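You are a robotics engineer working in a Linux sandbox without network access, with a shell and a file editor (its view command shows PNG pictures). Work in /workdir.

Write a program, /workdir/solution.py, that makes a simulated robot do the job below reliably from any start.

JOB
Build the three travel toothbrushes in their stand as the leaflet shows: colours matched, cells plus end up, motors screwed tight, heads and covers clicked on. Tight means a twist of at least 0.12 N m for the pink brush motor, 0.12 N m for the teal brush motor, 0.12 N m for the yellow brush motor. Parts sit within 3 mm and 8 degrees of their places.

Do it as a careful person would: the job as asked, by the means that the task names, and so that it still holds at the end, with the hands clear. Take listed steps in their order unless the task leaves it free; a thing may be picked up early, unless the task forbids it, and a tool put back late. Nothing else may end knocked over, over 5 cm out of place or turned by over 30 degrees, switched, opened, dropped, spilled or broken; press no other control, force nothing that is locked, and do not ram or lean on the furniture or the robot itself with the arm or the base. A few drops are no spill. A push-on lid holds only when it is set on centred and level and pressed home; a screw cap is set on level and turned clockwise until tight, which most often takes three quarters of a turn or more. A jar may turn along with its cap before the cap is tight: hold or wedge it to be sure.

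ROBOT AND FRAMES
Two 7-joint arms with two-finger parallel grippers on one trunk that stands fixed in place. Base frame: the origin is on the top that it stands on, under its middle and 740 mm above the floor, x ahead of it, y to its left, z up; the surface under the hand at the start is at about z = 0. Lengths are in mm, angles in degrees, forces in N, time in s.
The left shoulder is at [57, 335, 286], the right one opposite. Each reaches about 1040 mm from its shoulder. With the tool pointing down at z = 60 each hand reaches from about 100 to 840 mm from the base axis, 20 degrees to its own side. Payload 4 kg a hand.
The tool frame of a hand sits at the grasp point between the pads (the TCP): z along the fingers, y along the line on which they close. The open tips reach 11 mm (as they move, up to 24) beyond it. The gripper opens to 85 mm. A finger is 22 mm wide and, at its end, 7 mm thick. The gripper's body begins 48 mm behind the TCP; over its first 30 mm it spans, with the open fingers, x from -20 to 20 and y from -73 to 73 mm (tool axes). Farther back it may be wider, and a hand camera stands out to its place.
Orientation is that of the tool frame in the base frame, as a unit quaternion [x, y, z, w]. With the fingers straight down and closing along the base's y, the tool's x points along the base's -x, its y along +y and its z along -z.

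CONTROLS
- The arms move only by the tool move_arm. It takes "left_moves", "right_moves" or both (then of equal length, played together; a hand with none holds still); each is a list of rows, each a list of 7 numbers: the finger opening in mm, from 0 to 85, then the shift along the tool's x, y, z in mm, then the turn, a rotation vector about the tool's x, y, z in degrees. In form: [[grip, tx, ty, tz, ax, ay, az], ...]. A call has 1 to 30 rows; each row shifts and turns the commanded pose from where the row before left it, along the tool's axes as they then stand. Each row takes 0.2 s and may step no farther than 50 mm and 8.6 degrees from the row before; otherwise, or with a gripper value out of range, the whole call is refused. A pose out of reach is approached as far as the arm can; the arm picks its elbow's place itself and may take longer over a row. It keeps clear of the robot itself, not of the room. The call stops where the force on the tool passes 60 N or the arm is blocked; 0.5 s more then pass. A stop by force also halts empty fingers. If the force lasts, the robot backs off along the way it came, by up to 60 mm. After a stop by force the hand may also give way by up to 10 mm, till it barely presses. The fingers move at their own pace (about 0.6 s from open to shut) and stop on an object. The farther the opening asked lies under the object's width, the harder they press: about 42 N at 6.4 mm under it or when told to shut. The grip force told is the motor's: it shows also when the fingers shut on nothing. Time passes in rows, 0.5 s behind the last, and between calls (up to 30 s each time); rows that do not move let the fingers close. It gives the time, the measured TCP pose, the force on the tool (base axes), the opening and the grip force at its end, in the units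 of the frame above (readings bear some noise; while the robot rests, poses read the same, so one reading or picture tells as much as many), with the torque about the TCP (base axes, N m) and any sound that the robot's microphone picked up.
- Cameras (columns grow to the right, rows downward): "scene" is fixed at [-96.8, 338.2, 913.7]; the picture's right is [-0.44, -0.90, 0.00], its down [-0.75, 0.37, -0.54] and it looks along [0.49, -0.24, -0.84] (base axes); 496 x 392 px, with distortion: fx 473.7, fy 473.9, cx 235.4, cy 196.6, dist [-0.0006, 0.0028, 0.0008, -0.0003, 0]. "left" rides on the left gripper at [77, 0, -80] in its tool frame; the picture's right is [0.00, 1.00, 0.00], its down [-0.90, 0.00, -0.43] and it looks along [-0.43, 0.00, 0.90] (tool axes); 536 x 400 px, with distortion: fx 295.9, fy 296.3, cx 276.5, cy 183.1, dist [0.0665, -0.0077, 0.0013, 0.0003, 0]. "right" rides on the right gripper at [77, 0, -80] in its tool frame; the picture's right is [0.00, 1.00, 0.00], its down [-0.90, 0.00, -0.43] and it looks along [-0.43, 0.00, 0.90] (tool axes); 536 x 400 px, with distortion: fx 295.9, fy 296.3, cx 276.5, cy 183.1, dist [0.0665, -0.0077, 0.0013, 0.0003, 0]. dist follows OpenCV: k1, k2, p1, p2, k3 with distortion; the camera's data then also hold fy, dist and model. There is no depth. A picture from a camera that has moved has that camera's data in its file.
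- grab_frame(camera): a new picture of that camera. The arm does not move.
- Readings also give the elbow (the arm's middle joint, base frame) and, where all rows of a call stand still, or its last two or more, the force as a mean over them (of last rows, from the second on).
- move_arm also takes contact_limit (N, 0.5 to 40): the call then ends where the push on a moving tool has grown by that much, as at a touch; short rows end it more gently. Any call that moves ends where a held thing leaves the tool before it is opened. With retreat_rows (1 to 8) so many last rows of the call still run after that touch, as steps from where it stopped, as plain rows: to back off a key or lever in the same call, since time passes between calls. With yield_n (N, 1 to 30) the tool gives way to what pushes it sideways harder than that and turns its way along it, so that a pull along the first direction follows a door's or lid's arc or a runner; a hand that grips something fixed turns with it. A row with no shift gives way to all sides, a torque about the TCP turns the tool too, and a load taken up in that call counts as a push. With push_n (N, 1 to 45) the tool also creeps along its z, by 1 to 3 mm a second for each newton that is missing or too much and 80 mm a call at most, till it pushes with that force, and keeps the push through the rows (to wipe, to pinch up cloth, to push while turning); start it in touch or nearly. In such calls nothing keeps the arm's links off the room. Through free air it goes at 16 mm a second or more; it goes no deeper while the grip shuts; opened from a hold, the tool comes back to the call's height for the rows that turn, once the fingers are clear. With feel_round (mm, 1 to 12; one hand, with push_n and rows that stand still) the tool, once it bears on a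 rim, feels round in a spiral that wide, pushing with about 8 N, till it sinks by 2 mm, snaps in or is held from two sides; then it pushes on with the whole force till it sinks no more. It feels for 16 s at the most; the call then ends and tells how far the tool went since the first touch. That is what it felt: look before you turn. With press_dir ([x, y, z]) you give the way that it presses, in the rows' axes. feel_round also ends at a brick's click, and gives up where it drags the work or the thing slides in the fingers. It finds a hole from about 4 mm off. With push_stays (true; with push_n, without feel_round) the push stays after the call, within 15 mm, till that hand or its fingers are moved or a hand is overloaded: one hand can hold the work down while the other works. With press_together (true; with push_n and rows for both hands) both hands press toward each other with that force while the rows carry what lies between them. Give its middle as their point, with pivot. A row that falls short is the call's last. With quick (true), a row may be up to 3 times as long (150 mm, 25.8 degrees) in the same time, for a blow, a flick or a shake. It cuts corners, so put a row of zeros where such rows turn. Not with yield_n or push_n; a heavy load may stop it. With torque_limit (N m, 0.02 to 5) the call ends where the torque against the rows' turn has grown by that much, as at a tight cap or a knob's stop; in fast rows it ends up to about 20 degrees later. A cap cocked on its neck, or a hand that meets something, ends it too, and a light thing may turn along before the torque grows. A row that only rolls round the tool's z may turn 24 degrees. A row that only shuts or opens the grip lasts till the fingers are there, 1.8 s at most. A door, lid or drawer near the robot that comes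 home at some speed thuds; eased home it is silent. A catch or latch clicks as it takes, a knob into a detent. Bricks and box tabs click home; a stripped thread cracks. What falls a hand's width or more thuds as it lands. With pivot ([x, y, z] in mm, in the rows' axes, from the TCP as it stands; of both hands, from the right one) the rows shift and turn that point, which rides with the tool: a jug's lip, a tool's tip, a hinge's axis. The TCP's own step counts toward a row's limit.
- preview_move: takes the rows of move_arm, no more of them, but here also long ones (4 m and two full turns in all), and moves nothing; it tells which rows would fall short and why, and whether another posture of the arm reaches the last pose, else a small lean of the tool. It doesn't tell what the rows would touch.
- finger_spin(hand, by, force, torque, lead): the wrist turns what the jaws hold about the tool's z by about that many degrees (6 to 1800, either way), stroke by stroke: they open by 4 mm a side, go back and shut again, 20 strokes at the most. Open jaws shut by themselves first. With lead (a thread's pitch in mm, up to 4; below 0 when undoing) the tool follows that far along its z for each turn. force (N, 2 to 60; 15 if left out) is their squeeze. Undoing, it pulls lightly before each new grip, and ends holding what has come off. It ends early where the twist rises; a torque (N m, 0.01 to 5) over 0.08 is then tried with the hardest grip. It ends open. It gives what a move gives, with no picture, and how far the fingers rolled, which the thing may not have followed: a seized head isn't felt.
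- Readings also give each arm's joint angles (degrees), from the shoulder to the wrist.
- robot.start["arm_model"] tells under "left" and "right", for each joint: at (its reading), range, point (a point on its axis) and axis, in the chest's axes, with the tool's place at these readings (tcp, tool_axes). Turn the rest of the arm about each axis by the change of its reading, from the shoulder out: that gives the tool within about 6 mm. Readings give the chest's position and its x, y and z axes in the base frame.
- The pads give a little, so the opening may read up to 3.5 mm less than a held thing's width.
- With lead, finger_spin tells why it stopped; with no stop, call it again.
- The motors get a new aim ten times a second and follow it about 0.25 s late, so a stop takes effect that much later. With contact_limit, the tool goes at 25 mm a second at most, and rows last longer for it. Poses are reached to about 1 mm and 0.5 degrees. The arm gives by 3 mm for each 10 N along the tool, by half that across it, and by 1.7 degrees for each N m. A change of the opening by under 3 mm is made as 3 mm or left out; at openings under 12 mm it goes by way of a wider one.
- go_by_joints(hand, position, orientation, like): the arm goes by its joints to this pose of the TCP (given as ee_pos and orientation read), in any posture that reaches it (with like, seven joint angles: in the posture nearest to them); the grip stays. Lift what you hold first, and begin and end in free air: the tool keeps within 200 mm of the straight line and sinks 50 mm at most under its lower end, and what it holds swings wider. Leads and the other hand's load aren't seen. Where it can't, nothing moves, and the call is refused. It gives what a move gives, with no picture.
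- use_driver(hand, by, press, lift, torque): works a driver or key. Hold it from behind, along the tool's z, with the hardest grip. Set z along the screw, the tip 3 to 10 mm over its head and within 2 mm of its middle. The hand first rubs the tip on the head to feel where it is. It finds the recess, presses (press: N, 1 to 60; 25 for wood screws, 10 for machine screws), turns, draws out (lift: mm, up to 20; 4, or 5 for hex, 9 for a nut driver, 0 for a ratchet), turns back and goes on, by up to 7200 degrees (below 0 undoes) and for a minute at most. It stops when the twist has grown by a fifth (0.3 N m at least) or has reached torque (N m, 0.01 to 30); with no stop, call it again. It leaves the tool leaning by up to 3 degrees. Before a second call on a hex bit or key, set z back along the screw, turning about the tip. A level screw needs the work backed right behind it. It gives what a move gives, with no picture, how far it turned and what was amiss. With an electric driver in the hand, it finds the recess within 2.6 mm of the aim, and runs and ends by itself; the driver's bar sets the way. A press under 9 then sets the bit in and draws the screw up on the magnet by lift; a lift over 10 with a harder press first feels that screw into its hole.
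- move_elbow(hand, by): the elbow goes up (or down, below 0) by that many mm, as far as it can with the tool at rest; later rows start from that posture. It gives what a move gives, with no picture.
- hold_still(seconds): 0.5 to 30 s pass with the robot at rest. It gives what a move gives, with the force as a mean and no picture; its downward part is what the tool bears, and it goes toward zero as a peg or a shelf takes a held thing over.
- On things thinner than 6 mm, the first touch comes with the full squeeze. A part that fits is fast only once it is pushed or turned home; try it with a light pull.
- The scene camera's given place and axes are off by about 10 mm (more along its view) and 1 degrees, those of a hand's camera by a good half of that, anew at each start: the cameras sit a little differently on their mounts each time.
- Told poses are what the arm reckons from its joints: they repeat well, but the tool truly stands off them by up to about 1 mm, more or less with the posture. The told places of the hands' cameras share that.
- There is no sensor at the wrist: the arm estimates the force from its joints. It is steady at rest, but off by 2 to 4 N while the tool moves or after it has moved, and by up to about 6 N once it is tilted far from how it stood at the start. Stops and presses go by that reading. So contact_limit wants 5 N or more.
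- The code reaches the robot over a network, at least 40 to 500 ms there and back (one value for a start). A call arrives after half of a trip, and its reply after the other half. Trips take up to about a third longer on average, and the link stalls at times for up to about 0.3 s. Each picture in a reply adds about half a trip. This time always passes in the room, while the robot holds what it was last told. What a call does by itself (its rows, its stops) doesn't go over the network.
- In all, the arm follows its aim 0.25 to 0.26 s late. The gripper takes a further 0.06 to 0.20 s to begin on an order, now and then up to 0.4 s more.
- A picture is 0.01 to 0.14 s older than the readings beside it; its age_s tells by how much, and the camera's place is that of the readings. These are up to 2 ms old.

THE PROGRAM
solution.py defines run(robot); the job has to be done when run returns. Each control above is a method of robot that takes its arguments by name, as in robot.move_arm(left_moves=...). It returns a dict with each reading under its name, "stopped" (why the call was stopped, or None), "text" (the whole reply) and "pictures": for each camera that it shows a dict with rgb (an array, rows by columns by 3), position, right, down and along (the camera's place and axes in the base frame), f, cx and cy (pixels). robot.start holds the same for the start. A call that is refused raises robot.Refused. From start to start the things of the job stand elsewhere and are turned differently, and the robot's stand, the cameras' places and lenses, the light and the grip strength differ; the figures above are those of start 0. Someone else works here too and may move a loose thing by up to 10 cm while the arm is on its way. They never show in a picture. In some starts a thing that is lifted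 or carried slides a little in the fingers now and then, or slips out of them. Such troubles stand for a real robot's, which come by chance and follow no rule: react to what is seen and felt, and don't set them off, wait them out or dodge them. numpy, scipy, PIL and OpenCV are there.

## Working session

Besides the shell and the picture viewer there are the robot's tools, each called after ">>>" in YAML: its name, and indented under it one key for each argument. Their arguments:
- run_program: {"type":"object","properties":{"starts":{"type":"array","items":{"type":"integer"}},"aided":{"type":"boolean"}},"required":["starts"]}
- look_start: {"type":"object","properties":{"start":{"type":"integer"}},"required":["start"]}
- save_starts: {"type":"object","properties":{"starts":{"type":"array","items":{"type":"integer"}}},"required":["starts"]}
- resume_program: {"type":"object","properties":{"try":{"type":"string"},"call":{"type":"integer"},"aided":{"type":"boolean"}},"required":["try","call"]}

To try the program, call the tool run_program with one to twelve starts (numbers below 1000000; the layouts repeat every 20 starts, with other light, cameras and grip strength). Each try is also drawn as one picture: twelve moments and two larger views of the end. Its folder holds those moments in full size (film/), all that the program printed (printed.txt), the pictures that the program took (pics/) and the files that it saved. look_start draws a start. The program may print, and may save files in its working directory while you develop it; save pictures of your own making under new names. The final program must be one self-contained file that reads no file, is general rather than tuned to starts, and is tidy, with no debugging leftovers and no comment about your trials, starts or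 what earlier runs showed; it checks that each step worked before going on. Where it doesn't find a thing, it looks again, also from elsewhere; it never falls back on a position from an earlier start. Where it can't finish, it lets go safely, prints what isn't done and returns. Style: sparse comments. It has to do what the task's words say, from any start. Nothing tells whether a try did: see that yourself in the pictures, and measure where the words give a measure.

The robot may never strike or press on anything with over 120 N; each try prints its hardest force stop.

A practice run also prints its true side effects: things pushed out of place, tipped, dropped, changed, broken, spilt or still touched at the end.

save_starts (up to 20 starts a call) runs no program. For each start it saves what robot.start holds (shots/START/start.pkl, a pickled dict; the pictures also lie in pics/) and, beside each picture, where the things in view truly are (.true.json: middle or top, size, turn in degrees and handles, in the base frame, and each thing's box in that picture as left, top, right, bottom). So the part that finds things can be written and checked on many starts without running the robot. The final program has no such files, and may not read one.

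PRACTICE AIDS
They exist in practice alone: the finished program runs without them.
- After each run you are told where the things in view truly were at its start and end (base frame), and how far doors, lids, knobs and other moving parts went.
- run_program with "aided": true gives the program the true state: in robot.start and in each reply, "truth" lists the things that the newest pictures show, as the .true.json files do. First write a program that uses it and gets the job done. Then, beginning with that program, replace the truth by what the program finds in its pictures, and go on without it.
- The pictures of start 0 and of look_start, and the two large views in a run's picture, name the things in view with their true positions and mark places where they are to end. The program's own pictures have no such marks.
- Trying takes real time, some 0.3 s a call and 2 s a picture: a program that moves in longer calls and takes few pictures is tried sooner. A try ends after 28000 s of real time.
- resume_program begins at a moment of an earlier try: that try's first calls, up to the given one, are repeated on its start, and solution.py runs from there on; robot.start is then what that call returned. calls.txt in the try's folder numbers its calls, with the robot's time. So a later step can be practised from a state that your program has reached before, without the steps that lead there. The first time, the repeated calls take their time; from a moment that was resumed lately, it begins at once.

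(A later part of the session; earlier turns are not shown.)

View /workdir/view/m0.png

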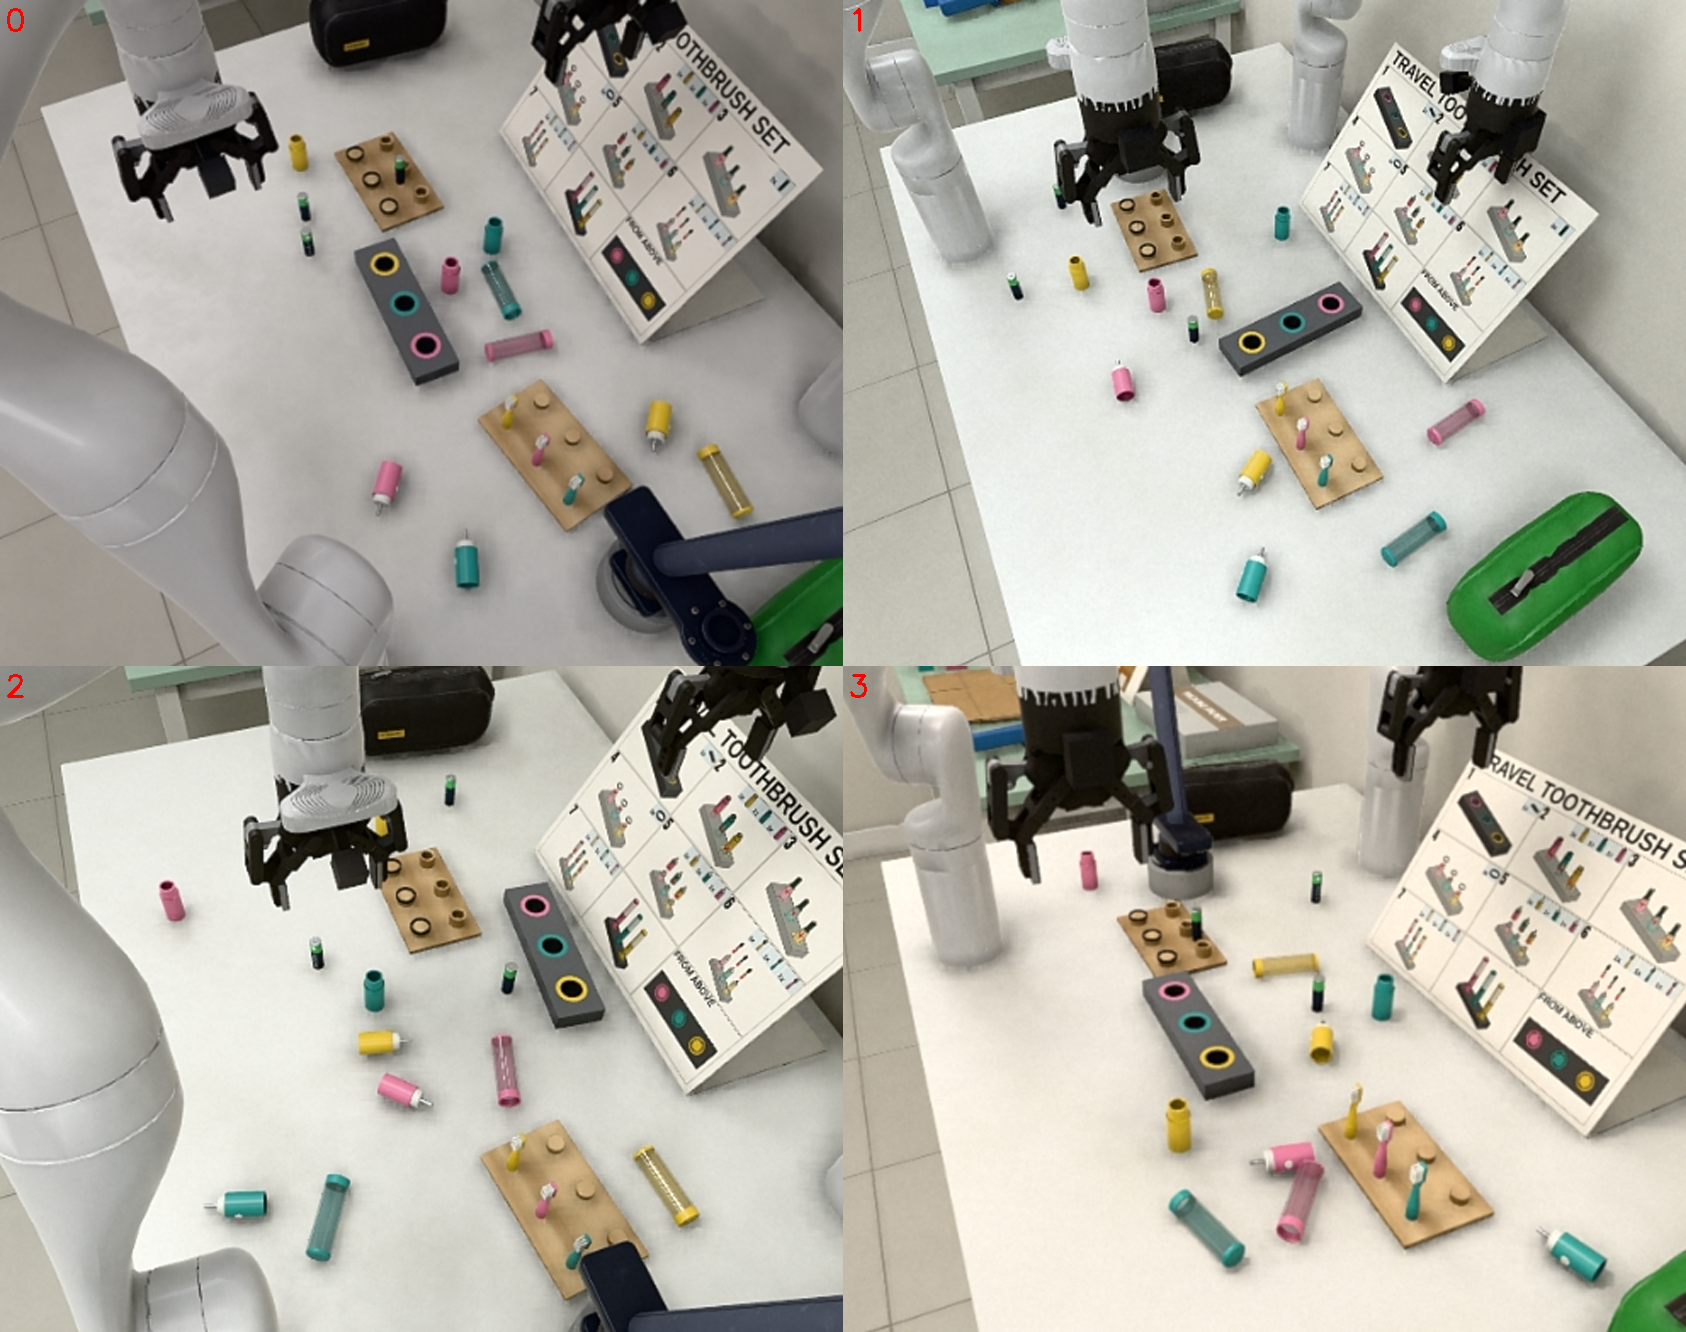

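View /workdir/view/m1.png

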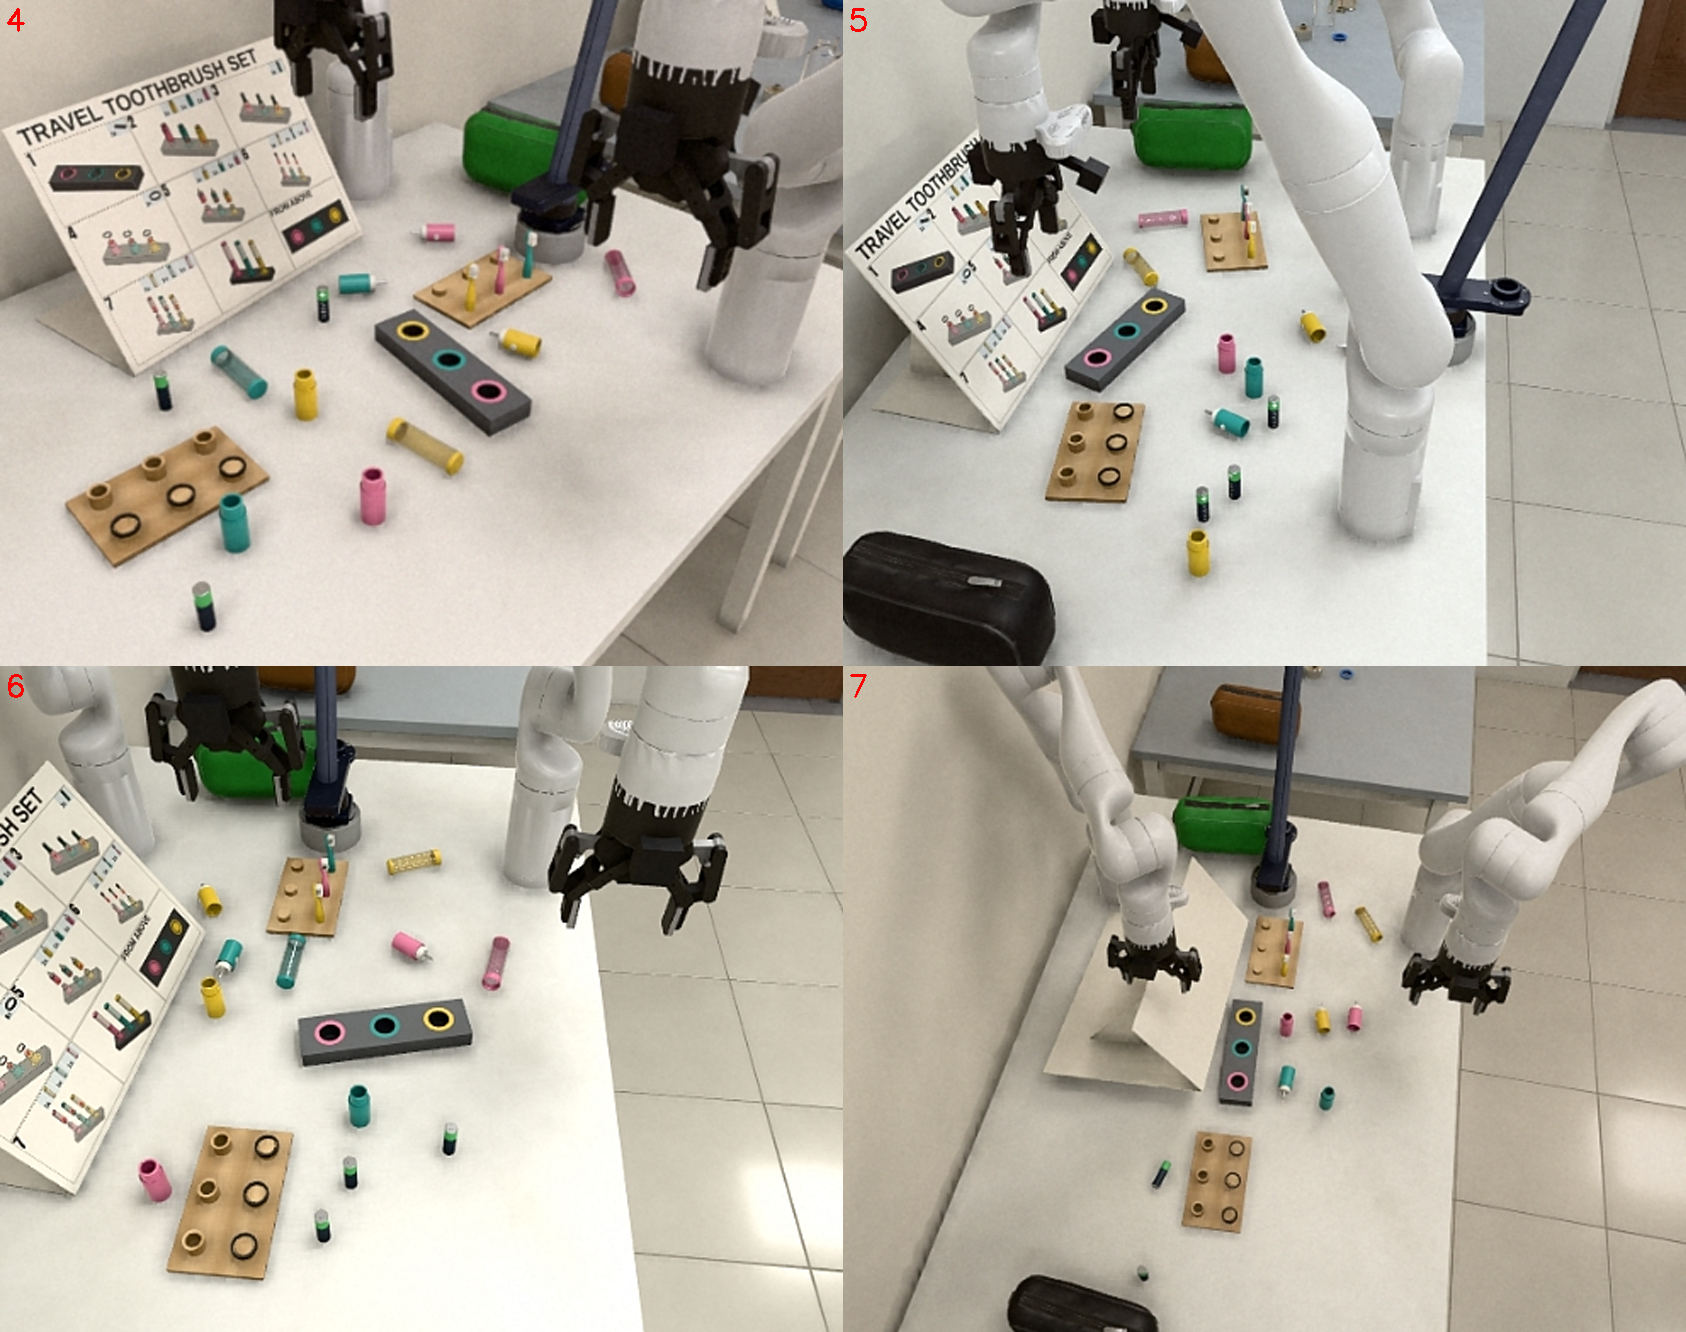

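View /workdir/view/m2.png

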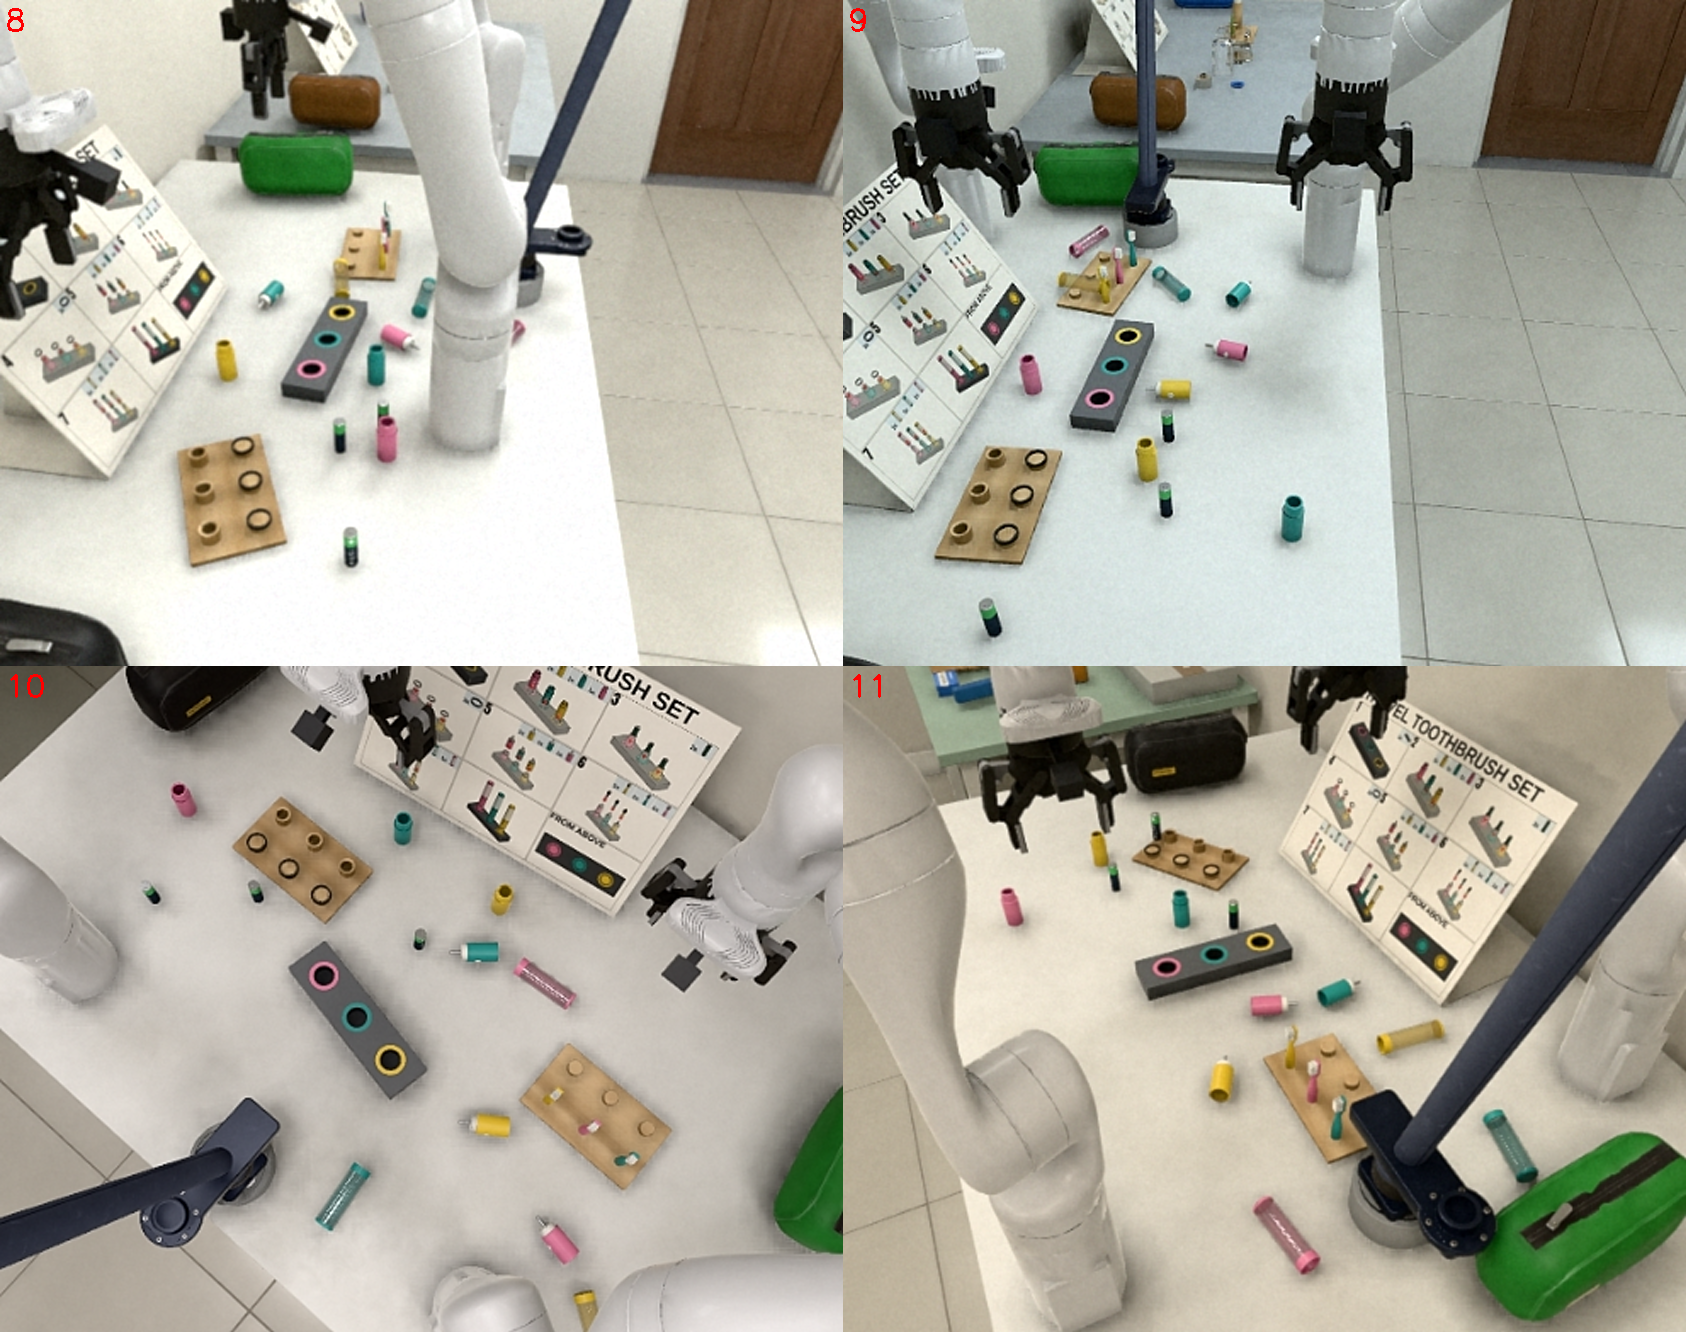

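View /workdir/view/m3.png

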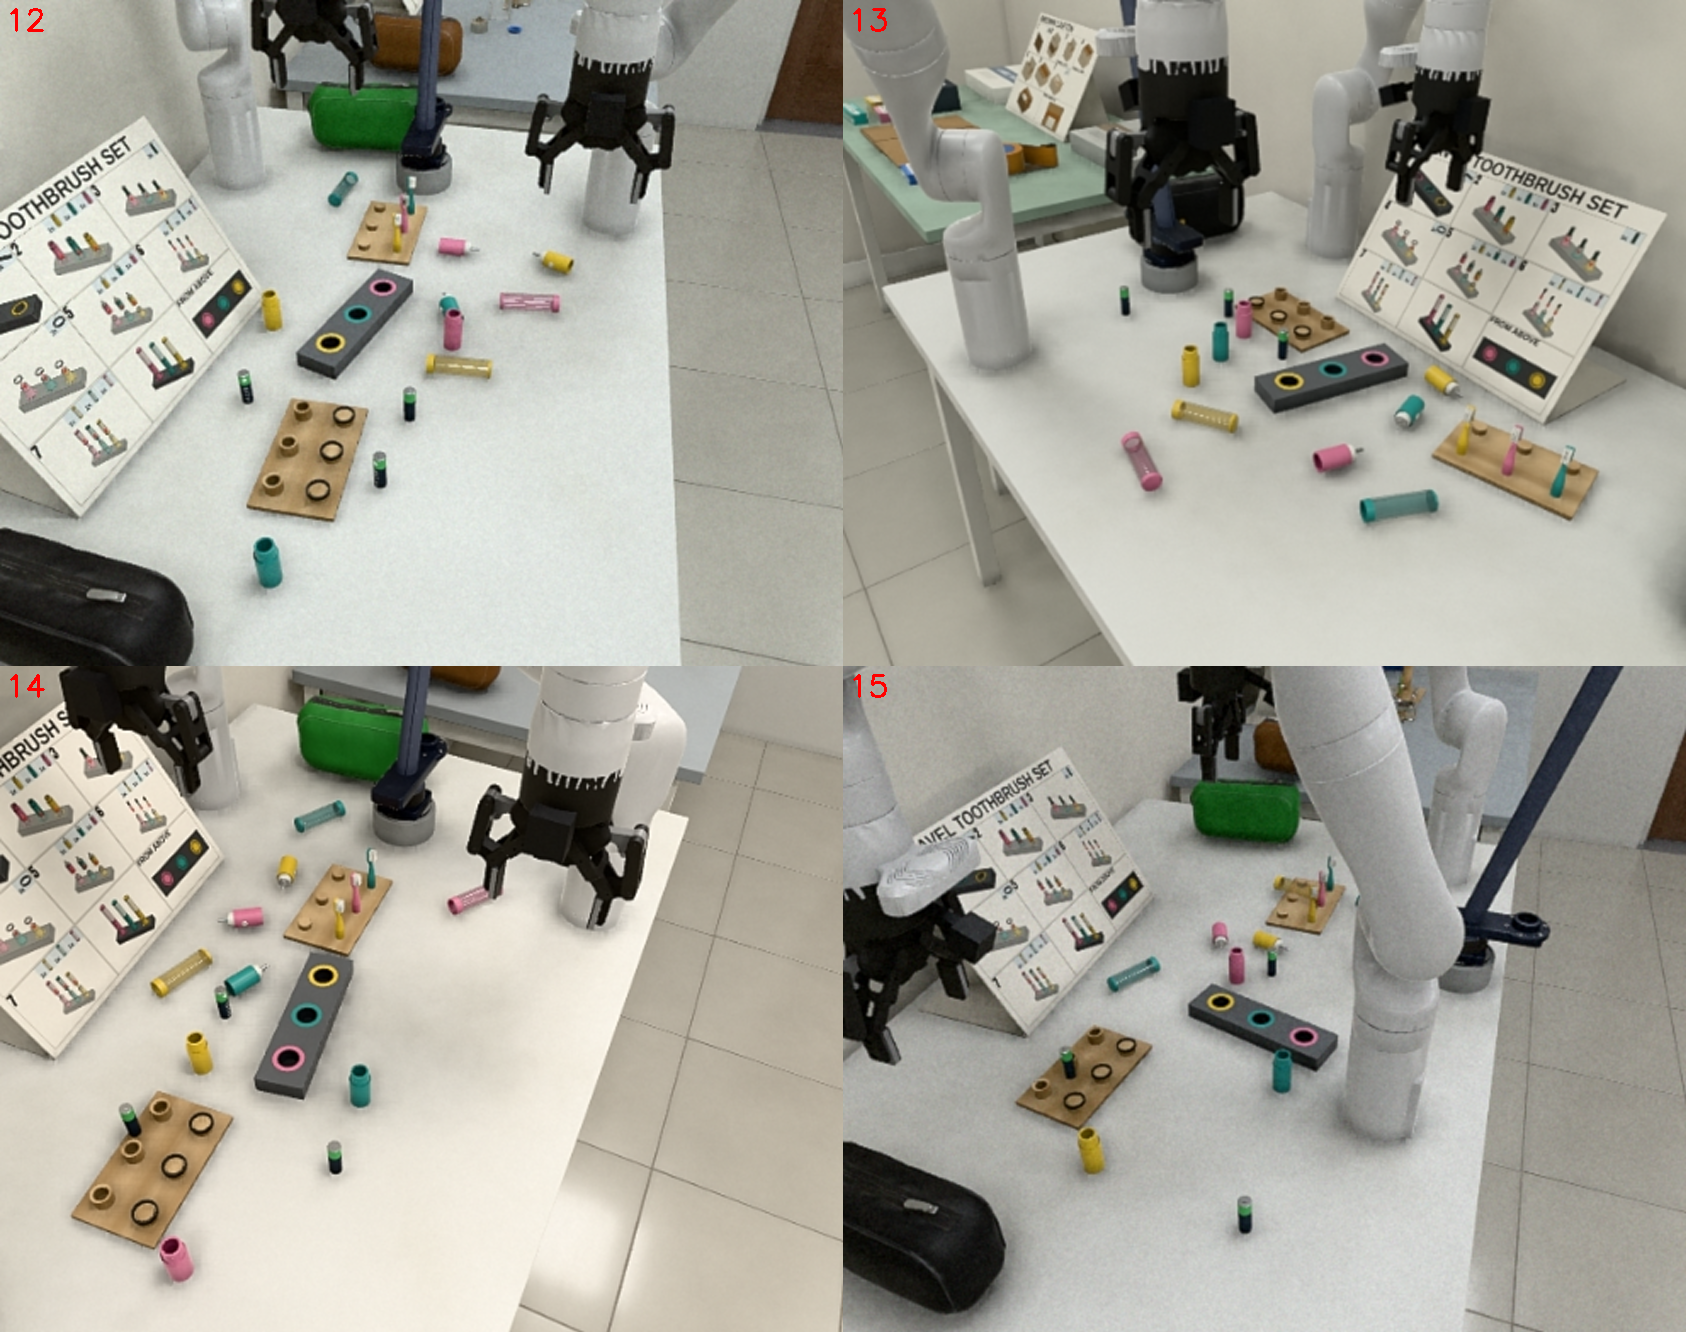

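View /workdir/view/m4.png

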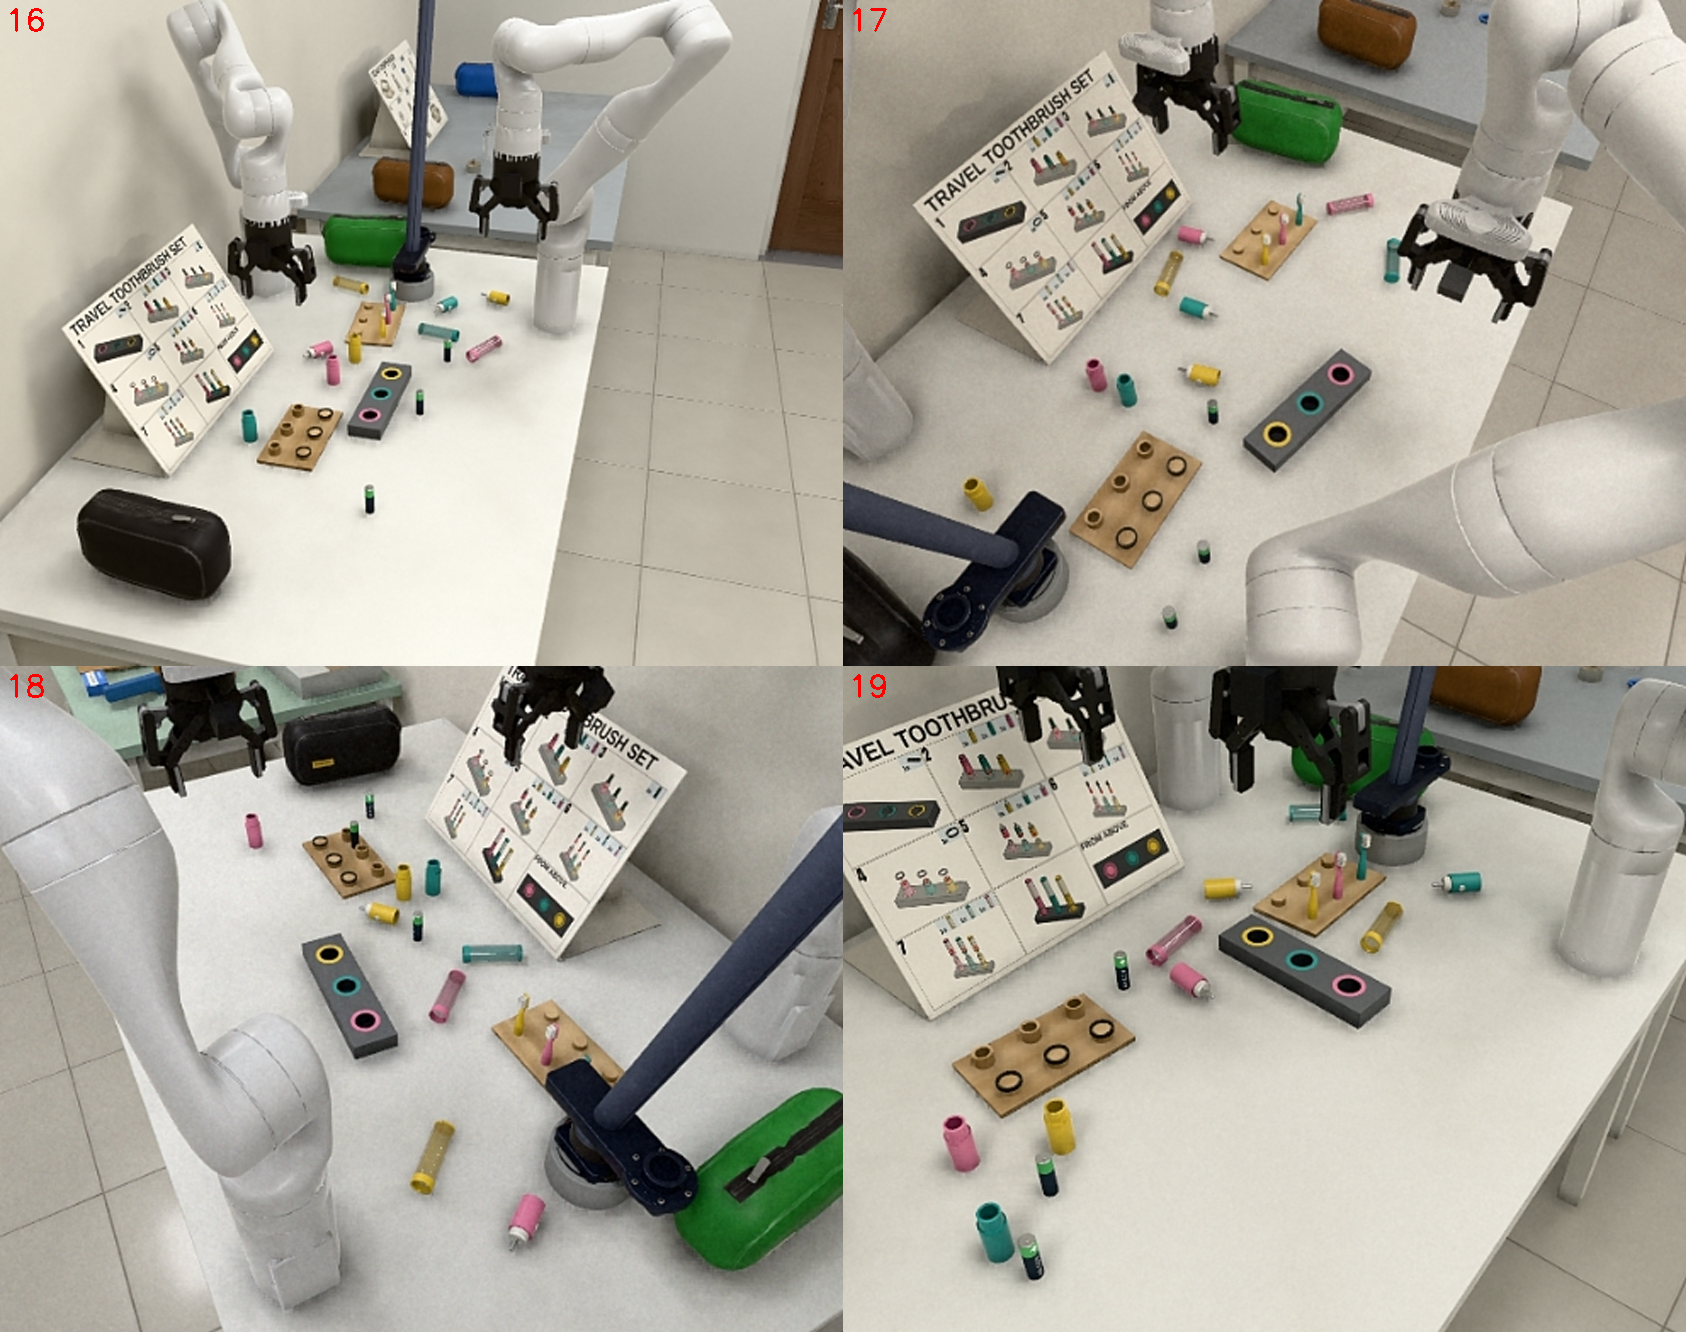

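```bash
cd /workdir; cat > dev/tab.py <<'E'
import json
for s in range(20):
    seen={}
    for c in ['scene','left','right']:
        for t in json.load(open(f'shots/{s}/pics/000_{c}.true.json'))['things']:
            seen[(t['name'],tuple(t['centre']))]=t
    print('---',s,len(seen))
    print('; '.join(f"{k[0].replace('brush ','').replace('battery ','').replace('black seal ','').replace('stone tooth','')} {int(k[1][0])},{int(k[1][1])},{int(k[1][2])} y{int(t['yaw'])}"+(f" t{t['tilt']}" if t['tilt'] not in (0,90) or (t['tilt']==90 and ('motor' not in k[0] and 'cover' not in k[0])) or (t['tilt']==0 and ('motor' in k[0] or 'cover' in k[0])) else '') for k,t in sorted(seen.items())))
E
python3 dev/tab.py
```

```text
--- 0 16
cell 589,147,25 y-99; cell 646,-23,33 y38; cell 650,126,25 y-49; ring 602,16,19 y180; ring 660,16,19 y180; ring 718,16,19 y180; pink cover 320,-32,13 y78; pink handle 448,-1,29 y-146; pink head 174,29,42 y-173; pink motor 221,206,13 y139; stand 438,73,12 y-4; teal cover 406,-56,13 y-7; teal handle 481,-85,29 y86; teal head 117,22,42 y-173; teal motor 111,159,13 y-26; yellow handle 748,95,29 y164
--- 1 16
cell 46,-159,25 y-18; cell 215,-281,25 y148; cell 411,-69,25 y164; ring 110,-62,19 y-4; ring 168,-65,19 y-4; ring 226,-69,19 y-4; pink cover 702,188,13 y-82; pink handle 329,-94,29 y26; pink head 640,-16,42 y0; pink motor 438,-192,13 y171; stand 462,67,12 y-85; teal cover 812,44,13 y-82; teal handle 276,150,29 y-154; teal head 698,-16,42 y0; teal motor 763,-145,13 y135; yellow handle 235,-186,29 y166
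--- 2 16
cell 433,-71,25 y85; cell 545,143,25 y-129; cell 785,-126,25 y173; ring 552,3,19 y-180; ring 610,3,19 y-180; ring 668,4,19 y-180; pink cover 320,-20,13 y-17; pink handle 687,301,29 y157; pink head 151,12,42 y-172; pink motor 325,98,13 y-135; stand 465,-144,12 y174; teal cover 215,221,13 y150; teal handle 464,93,29 y6; teal head 94,4,42 y-172; teal motor 258,310,13 y74; yellow handle 745,-10,29 y-177
--- 3 16
cell 128,167,25 y80; cell 172,-38,33 y159; cell 371,46,25 y142; ring 94,-98,19 y1; ring 152,-97,19 y1; ring 210,-95,19 y1; pink cover 649,-113,13 y49; pink handle -46,-131,29 y94; pink head 646,-26,42 y1; pink motor 594,-109,13 y168; stand 365,-114,12 y0; teal cover 646,-209,13 y16; teal handle 413,113,29 y-8; teal head 704,-25,42 y1; teal motor 795,81,13 y-161; yellow handle 525,-192,29 y-78
--- 4 16
cell 353,-95,25 y135; cell 590,-94,25 y-133; cell 728,170,25 y77; ring 607,49,19 y175; ring 665,44,19 y175; ring 722,40,19 y175; pink cover 7,121,13 y-136; pink handle 545,185,29 y-48; pink head 156,31,42 y178; pink motor 104,-133,13 y-46; stand 329,93,12 y-101; teal cover 504,-74,13 y84; teal handle 656,117,29 y143; teal head 98,33,42 y178; teal motor 271,-107,13 y140; yellow handle 490,26,29 y12
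--- 5 16
cell 208,210,25 y-155; cell 233,339,25 y153; cell 262,381,25 y-148; ring 387,354,19 y-82; ring 396,296,19 y-82; ring 404,239,19 y-82; pink cover 482,-244,13 y22; pink handle 292,110,29 y166; pink head 326,-220,42 y-73; stand 447,81,12 y-109; teal handle 244,153,29 y73; teal head 343,-276,42 y-73; teal motor 270,224,13 y-22; yellow handle 250,453,29 y167; yellow head 309,-164,42 y-73; yellow motor 189,-2,13 y-61
--- 6 16
cell 578,221,25 y-141; cell 630,114,25 y27; cell 693,94,25 y-172; ring 602,16,19 y180; ring 660,16,19 y180; ring 718,16,19 y180; pink cover 283,274,13 y170; pink handle 659,-93,29 y149; pink head 160,16,42 y-180; pink motor 269,159,13 y57; stand 420,131,12 y105; teal cover 309,-10,13 y-1; teal handle 546,114,29 y-156; teal head 102,16,42 y-180; teal motor 318,-99,13 y-5; yellow handle 398,-95,29 y-61
--- 7 16
cell 675,-83,7 y-104 t90; cell 845,-69,25 y-177; ring 608,38,19 y-175 t4; ring 666,42,19 y-176 t4; ring 726,49,18 y179 t36; pink cover 9,119,13 y-163; pink handle 347,85,29 y172; pink head 162,58,42 y-178; pink motor 288,213,13 y-179; stand 412,9,12 y-175; teal handle 486,181,29 y57; teal head 104,56,42 y-178; teal motor 464,103,13 y-1; yellow cover 60,216,13 y-147; yellow head 220,60,42 y-178; yellow motor 307,149,13 y-165
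--- 8 16
cell 161,354,25 y12; cell 165,552,25 y-165; cell 208,394,25 y61; ring 271,525,19 y-65; ring 296,473,19 y-65; ring 320,421,19 y-65; pink cover 8,155,13 y-116; pink handle 150,396,29 y122; pink head 220,-84,42 y-86; pink motor 158,176,13 y147; stand 262,203,12 y-96; teal cover 137,58,13 y85; teal handle 183,258,29 y-122; teal head 224,-142,42 y-86; teal motor 381,94,13 y78; yellow handle 386,277,29 y146
--- 9 16
cell 518,130,25 y-95; cell 639,151,25 y5; cell 810,3,25 y-30; ring 588,-24,19 y-178; ring 646,-22,19 y-178; ring 704,-20,19 y-178; pink cover 55,-102,13 y156; pink handle 444,-78,29 y-132; pink head 173,-17,42 y170; pink motor 336,182,13 y-102; stand 405,32,12 y177; teal cover 174,71,13 y42; teal handle 652,301,29 y152; teal head 116,-7,42 y170; teal motor 181,190,13 y158; yellow handle 582,116,29 y-141
--- 10 16
cell 188,323,25 y-78; cell 280,219,25 y159; cell 370,11,25 y-14; ring 334,152,19 y-90; ring 334,210,19 y-90; ring 334,268,19 y-90; pink cover 433,-151,13 y-87; pink handle 313,382,29 y-130; pink head 315,-306,42 y-91; pink motor 188,-356,13 y80; stand 237,5,12 y-102; teal cover 57,-128,13 y-174; teal handle 475,129,29 y-178; teal head 313,-364,42 y-91; teal motor 406,-52,13 y131; yellow handle 483,-37,29 y1
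--- 11 16
cell 503,-34,25 y44; cell 669,98,25 y-37; cell 768,-8,33 y-133; ring 630,-51,19 y-145; ring 678,-17,19 y-145; ring 725,16,19 y-145; pink cover 15,124,13 y10; pink handle 657,263,29 y52; pink head 160,16,42 y-180; pink motor 317,-12,13 y-110; stand 434,26,12 y-92; teal cover 5,-153,13 y169; teal handle 544,33,29 y110; teal head 102,16,42 y-180; teal motor 305,-106,13 y-83; yellow handle 750,98,29 y146
--- 12 16
cell 580,103,25 y-44; cell 596,-104,25 y118; cell 688,94,25 y65; ring 609,28,19 y-178; ring 667,30,19 y-178; ring 725,32,19 y-178; pink cover 331,224,13 y-82; pink handle 434,131,29 y75; pink head 180,5,42 y-178; pink motor 214,103,13 y92; stand 423,-6,12 y-16; teal cover 79,-129,13 y-5; teal handle 831,14,29 y143; teal head 122,4,42 y-178; teal motor 365,114,13 y-155; yellow handle 448,-123,29 y54
--- 13 16
cell 61,-120,25 y-59; cell 161,13,25 y180; cell 309,7,25 y112; ring 173,61,19 y1; ring 231,62,19 y1; ring 289,62,19 y1; pink cover 406,-284,13 y-12; pink handle 224,-2,29 y83; pink head 667,63,42 y15; pink motor 535,-83,13 y77; stand 401,24,12 y-100; teal cover 635,-87,13 y67; teal handle 258,-68,29 y133; teal head 723,79,42 y15; teal motor 524,42,13 y-69; yellow handle 287,-139,29 y-27
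--- 14 16
cell 464,-45,25 y173; cell 601,186,25 y-158; cell 659,-38,33 y-1; ring 623,28,19 y-176; ring 680,32,19 y-176; ring 738,36,19 y-176; pink cover 121,170,13 y147; pink handle 769,98,29 y-166; pink head 220,23,42 y-177; pink motor 310,-116,13 y-55; stand 436,61,12 y-169; teal cover 48,-129,13 y-29; teal handle 507,170,29 y-65; teal head 162,19,42 y-177; teal motor 402,-45,13 y158; yellow handle 546,-25,29 y-95
--- 15 16
cell 164,544,25 y-11; cell 278,93,25 y-86; cell 458,405,33 y157; ring 410,335,19 y-97; ring 417,393,19 y-97; ring 425,450,19 y-97; pink handle 325,125,29 y-177; pink head 254,-127,42 y-92; pink motor 385,38,13 y114; stand 251,229,12 y-15; teal cover 478,176,13 y61; teal handle 190,326,29 y55; teal head 253,-185,42 y-92; yellow handle 360,522,29 y-109; yellow head 256,-69,42 y-92; yellow motor 297,26,13 y164
--- 16 16
cell 265,143,25 y-137; cell 455,136,25 y-140; cell 733,126,25 y21; ring 522,-23,19 y-179; ring 580,-22,19 y-179; ring 638,-21,19 y-179; pink cover 222,210,13 y151; pink handle 398,-51,29 y-173; pink head 162,-9,42 y-174; pink motor 317,-114,13 y-38; stand 444,59,12 y180; teal cover 182,106,13 y-99; teal handle 606,-133,29 y50; teal head 105,-15,42 y-174; teal motor 71,91,13 y-32; yellow handle 312,-35,29 y17
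--- 17 16
cell 48,-182,25 y161; cell 134,-176,25 y161; cell 313,-79,25 y132; ring 102,-79,19 y0; ring 160,-79,19 y0; ring 218,-79,19 y0; pink cover 819,-62,13 y137; pink handle 278,101,29 y-81; pink head 674,1,42 y-3; pink motor 608,135,13 y-76; stand 396,-193,12 y166; teal cover 728,-186,13 y-160; teal handle 279,47,29 y-75; teal head 732,-2,42 y-3; teal motor 470,42,13 y-85; yellow handle 50,121,29 y-129
--- 18 16
cell 436,-19,25 y177; cell 688,-36,33 y100; cell 772,-105,25 y-116; ring 602,16,19 y180; ring 660,16,19 y180; ring 718,16,19 y180; pink cover 302,7,13 y-49; pink handle 787,109,29 y-98; pink head 146,-44,42 y-178; pink motor -26,109,13 y124; stand 374,126,12 y-5; teal cover 345,-92,13 y-117; teal handle 525,-96,29 y-165; yellow handle 536,-49,29 y-6; yellow head 204,-42,42 y-178; yellow motor 508,12,13 y38
--- 19 16
cell 460,-86,25 y154; cell 716,68,25 y-98; cell 784,122,25 y-173; ring 541,-38,19 y171; ring 599,-48,19 y171; ring 656,-57,19 y171; pink cover 366,-87,13 y-175; pink handle 743,-21,29 y-178; pink head 160,16,42 y-180; pink motor 416,-11,13 y80; stand 315,68,12 y-95; teal cover -2,-128,13 y-51; teal handle 788,81,29 y-74; teal head 102,16,42 y-180; teal motor 44,126,13 y-45; yellow handle 672,37,29 y168
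```

```bash
cd /workdir; cat > dev/lib0.py <<'E'
import numpy as np, cv2, pickle, time
from scipy.spatial.transform import Rotation as Rot
def unit(v):
    v=np.asarray(v,float); return v/np.linalg.norm(v)
def frame(z,x):
    z=unit(z); x=np.asarray(x,float); x=unit(x-z*(x@z)); return np.column_stack([x,np.cross(z,x),z])
def down(yaw=0.):
    a=np.radians(yaw); return frame([0,0,-1],[-np.cos(a),-np.sin(a),0])
CAM_P=np.array([77.,0,-80]); CAM_R=np.column_stack([[0,1,0],[-0.903,0,-0.4297],[-0.4297,0,0.903]])
class Arm:
    def __init__(s,robot,side):
        s.r=robot; s.side=side; s.last=robot.start; s.grip=85.
        s.sync()
    def meas(s):
        return np.array(s.last[s.side+'_ee_pos']),Rot.from_quat(s.last[s.side+'_orientation']).as_matrix()
    def sync(s):
        s.p,s.R=s.meas()
    def rows(s,p,R,grip=None,step=45.,turn=8.):
        if grip is not None: s.grip=grip
        rv=Rot.from_matrix(s.R.T@R).as_rotvec(degrees=True)
        n=max(1,int(np.ceil(max(np.linalg.norm(p-s.p)/step,np.linalg.norm(rv)/turn))))
        out=[];Rc=s.R.copy();d=(p-s.p)/n;dR=Rot.from_rotvec(rv/n,degrees=True).as_matrix()
        for i in range(n):
            out.append([s.grip]+list(Rc.T@d)+list(rv/n)); Rc=Rc@dR
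        return [[float(v) for v in r] for r in out]
    def go(s,p,R=None,grip=None,step=45.,turn=8.,extra=0,**kw):
        p=np.asarray(p,float)
        if R is None: R=s.R
        rows=s.rows(p,R,grip,step,turn)+[[s.grip,0,0,0,0,0,0]]*extra
        for i in range(0,len(rows),30):
            s.last=s.r.move_arm(**{s.side+'_moves':rows[i:i+30]},**kw)
            if s.last['stopped']: break
        if s.last['stopped']:
            print('stopped',s.last['stopped']); s.sync()
        else:
            s.p,s.R=p,R
            q,Q=s.meas()
            e=np.degrees(Rot.from_matrix(Q.T@R).magnitude())
            print(s.side,'go',np.round(p,1),'err',np.round(q-p,2),round(e,2),'F',s.last[s.side+'_contact_force'],'w',s.last[s.side+'_grip_width'])
            if np.linalg.norm(q-p)>5: s.sync()
        return s.last
    def look(s,target,camdir,dist,up=(0,0,1)):
        a=unit(camdir); d=-np.asarray(up,float); d=unit(d-a*(d@a)); r=np.cross(d,a)
        R=np.column_stack([r,d,a])@CAM_R.T
        u,_,vt=np.linalg.svd(R);R=u@vt
        return np.asarray(target,float)-a*dist-R@CAM_P,R
    def snap(s,name=None,cam=None):
        o=s.r.grab_frame(camera=cam or s.side)
        p=o['pictures'][cam or s.side]
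        if name: cv2.imwrite(name+'.png',p['rgb'][:,:,::-1])
        return p
E
cat dev/lib0.py > solution.py; cat >> solution.py <<'E'
def run(robot):
    import os
    print(os.getcwd(), os.listdir('.'), [m for m in dir(robot) if not m.startswith('_')])
    L=Arm(robot,'left'); R=Arm(robot,'right')
    t=time.time()
    o=R.go([300,-420,450])
    print(o['text']); print(o.keys(), o['pictures'].keys(), time.time()-t)
    L.go([473,200,330])
    for tgt,dist in [([450,-200,120],300),([530,-215,170],190),([390,-215,170],190),([530,-175,70],190),([390,-175,70],190)]:
        p,Rm=L.look(tgt,[0,-0.8,-0.55],dist,up=(0,0,-1))
        print(robot.preview_move(left_moves=L.rows(p,Rm)[:30])['text'])
        L.go(p,Rm); t=time.time(); L.snap(); print(time.time()-t)
    L.snap(cam='scene')
    print(L.last['text'])
E
```

```text
(no output)
```

>>> run_program:
  starts: [0]
  aided: true

```text
start 0: the program ran to its end; ended at 15 s after 18 calls; force stops 0; side effects: none; picture: runs/003_start0/film.png
truly, at the start (base frame, mm): stone toothbrush stand middle [438.0, 73.0, 12.0], turned -4.0 degrees; pink brush handle middle [448.0, -1.0, 29.0], turned -146.0 degrees; battery cell middle [650.0, 126.0, 25.0], turned -49.0 degrees; black seal ring middle [718.0, 16.0, 19.0], turned 180.0 degrees; teal brush handle middle [481.0, -85.0, 29.0], turned 86.0 degrees; battery cell middle [646.0, -23.0, 33.0], turned 38.0 degrees; black seal ring middle [660.0, 16.0, 19.0], turned 180.0 degrees; yellow brush handle middle [748.0, 95.0, 29.0], turned 164.0 degrees; battery cell middle [589.0, 147.0, 25.0], turned -99.0 degrees; black seal ring middle [602.0, 16.0, 19.0], turned 180.0 degrees; pink brush motor middle [221.0, 206.0, 13.0], turned 139.0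 degrees; pink brush head middle [174.0, 29.0, 42.0], turned -173.0 degrees; pink brush cover middle [320.0, -32.0, 13.0], turned 78.0 degrees; teal brush motor middle [111.0, 159.0, 13.0], turned -26.0 degrees; teal brush head middle [117.0, 22.0, 42.0], turned -173.0 degrees; teal brush cover middle [406.0, -56.0, 13.0], turned -7.0 degrees
truly, at the end (base frame, mm): stone toothbrush stand middle [438.0, 73.0, 12.0], turned -4.0 degrees; pink brush handle middle [448.0, -1.0, 29.0], turned -146.0 degrees; battery cell middle [650.0, 126.0, 25.0], turned -49.0 degrees; teal brush handle middle [481.0, -85.0, 29.0], turned 86.0 degrees; battery cell middle [646.0, -23.0, 33.0], turned 38.0 degrees; black seal ring middle [660.0, 16.0, 19.0], turned 180.0 degrees; yellow brush handle middle [748.0, 95.0, 29.0], turned 164.0 degrees; battery cell middle [589.0, 147.0, 25.0], turned -99.0 degrees; black seal ring middle [602.0, 16.0, 19.0], turned 180.0 degrees; pink brush motor middle [221.0, 206.0, 13.0], turned 139.0 degrees; pink brush head middle [174.0, 29.0, 42.0], turned -173.0 degrees; pink brush cover middle [320.0, -32.0, 13.0], turned 78.0 degrees; teal brush motor middle [111.0, 159.0, 13.0], turned -26.0 degrees; teal brush head middle [117.0, 22.0, 42.0], turned -173.0 degrees; teal brush cover middle [406.0, -56.0, 13.0], turned -7.0 degrees; yellow brush motor middle [144.0, -121.0, 13.0], turned 136.0 degrees
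s', 'left_orientation', 'left_contact_force', 'left_moment', 'left_grip_width', 'left_gripper_force', 'left_joint angles', 'left_elbow', 'right_ee_pos', 'right_orientation', 'right_contact_force', 'right_moment', 'right_grip_width', 'right_gripper_force', 'right_joint angles', 'right_elbow', "right joints allow a turn about the tool's z of", 'the right upper arm leant on something, up to 34 N', 'chest position', 'chest axes', 'hardest press of base, trunk or arm so far', 'stops so far', 'stopped in row 7 (right hand)', 'truth', 'pictures']) dict_keys([]) 2.243408441543579
left go [473. 200. 330.] err [-0.2 -0.4 -0.5] 0.23 F [0.0, -0.3, -0.6] w 85.2
every row is in reach
left go [450.  -59.5 259.3] err [-0.1  -0.41 -0.76] 0.24 F [0.5, -0.4, -1.6] w 85.2
0.5694248676300049
left hand would fall short: row 1, 2, 3 (row 1: joint 7 at its end (1 is at the shoulder); short by 34.0 mm and 0.0 degrees; another posture of the arm reaches the last pose)
left go [ 530.  -165.1  246.9] err [-74.    97.44   9.96] 0.18 F [0.8, 0.1, -0.9] w 85.2
0.5578992366790771
every row is in reach
left go [ 390.  -165.1  246.9] err [ 0.   -0.16 -0.34] 0.32 F [-0.5, -0.2, 0.2] w 85.2
0.6113073825836182
left hand would fall short: row 2, 3, 4 (row 2: joint 7 at its end (1 is at the shoulder); short by 10.0 mm and 0.0 degrees; another posture of the arm reaches the last pose)
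left go [ 530.  -125.1  146.9] err [-77.7  -21.86  55.26] 0.17 F [0.2, -0.3, 1.0] w 85.2
0.5084166526794434
every row is in reach
left go [ 390.  -125.1  146.9] err [-0.6   0.04 -0.24] 0.18 F [0.1, 0.0, -0.6] w 85.2
0.41283631324768066
t: 14.2
left_ee_pos: [389.4, -125.1, 146.7]
left_orientation: [0.682, 0.684, -0.184, 0.183]
left_contact_force: [0.1, 0.0, -0.6]
left_moment: [-0.09, -0.04, 0.07]
left_grip_width: 85.2
left_gripper_force: 0.0
left_joint angles: [6.3, 92.0, -114.9, 101.8, 95.7, 86.1, 163.1]
left_elbow: [480.0, 298.0, 276.9]
right_ee_pos: [337.1, -346.8, 416.8]
right_orientation: [0.0, 1.0, -0.002, -0.001]
right_contact_force: [-1.6, -0.6, -0.2]
right_moment: [0.04, -0.25, 0.0]
right_grip_width: 85.2
right_gripper_force: 0.1
right_joint angles: [46.9, -8.5, 42.3, 92.1, 5.8, 94.3, 175.6]
right_elbow: [26.2, -377.0, 703.1]
left joints allow a turn about the tool's z of: [10.0, -340.0]
the right upper arm leant on something, up to 18 N
chest position: [-0.2, -0.0, 285.8]
chest axes: [[1.0, 0.0, 0.0], [0.0, 1.0, -0.0002], [0.0, 0.0002, 1.0]]
hardest press of base, trunk or arm so far: 33 N
stops so far: 1
```

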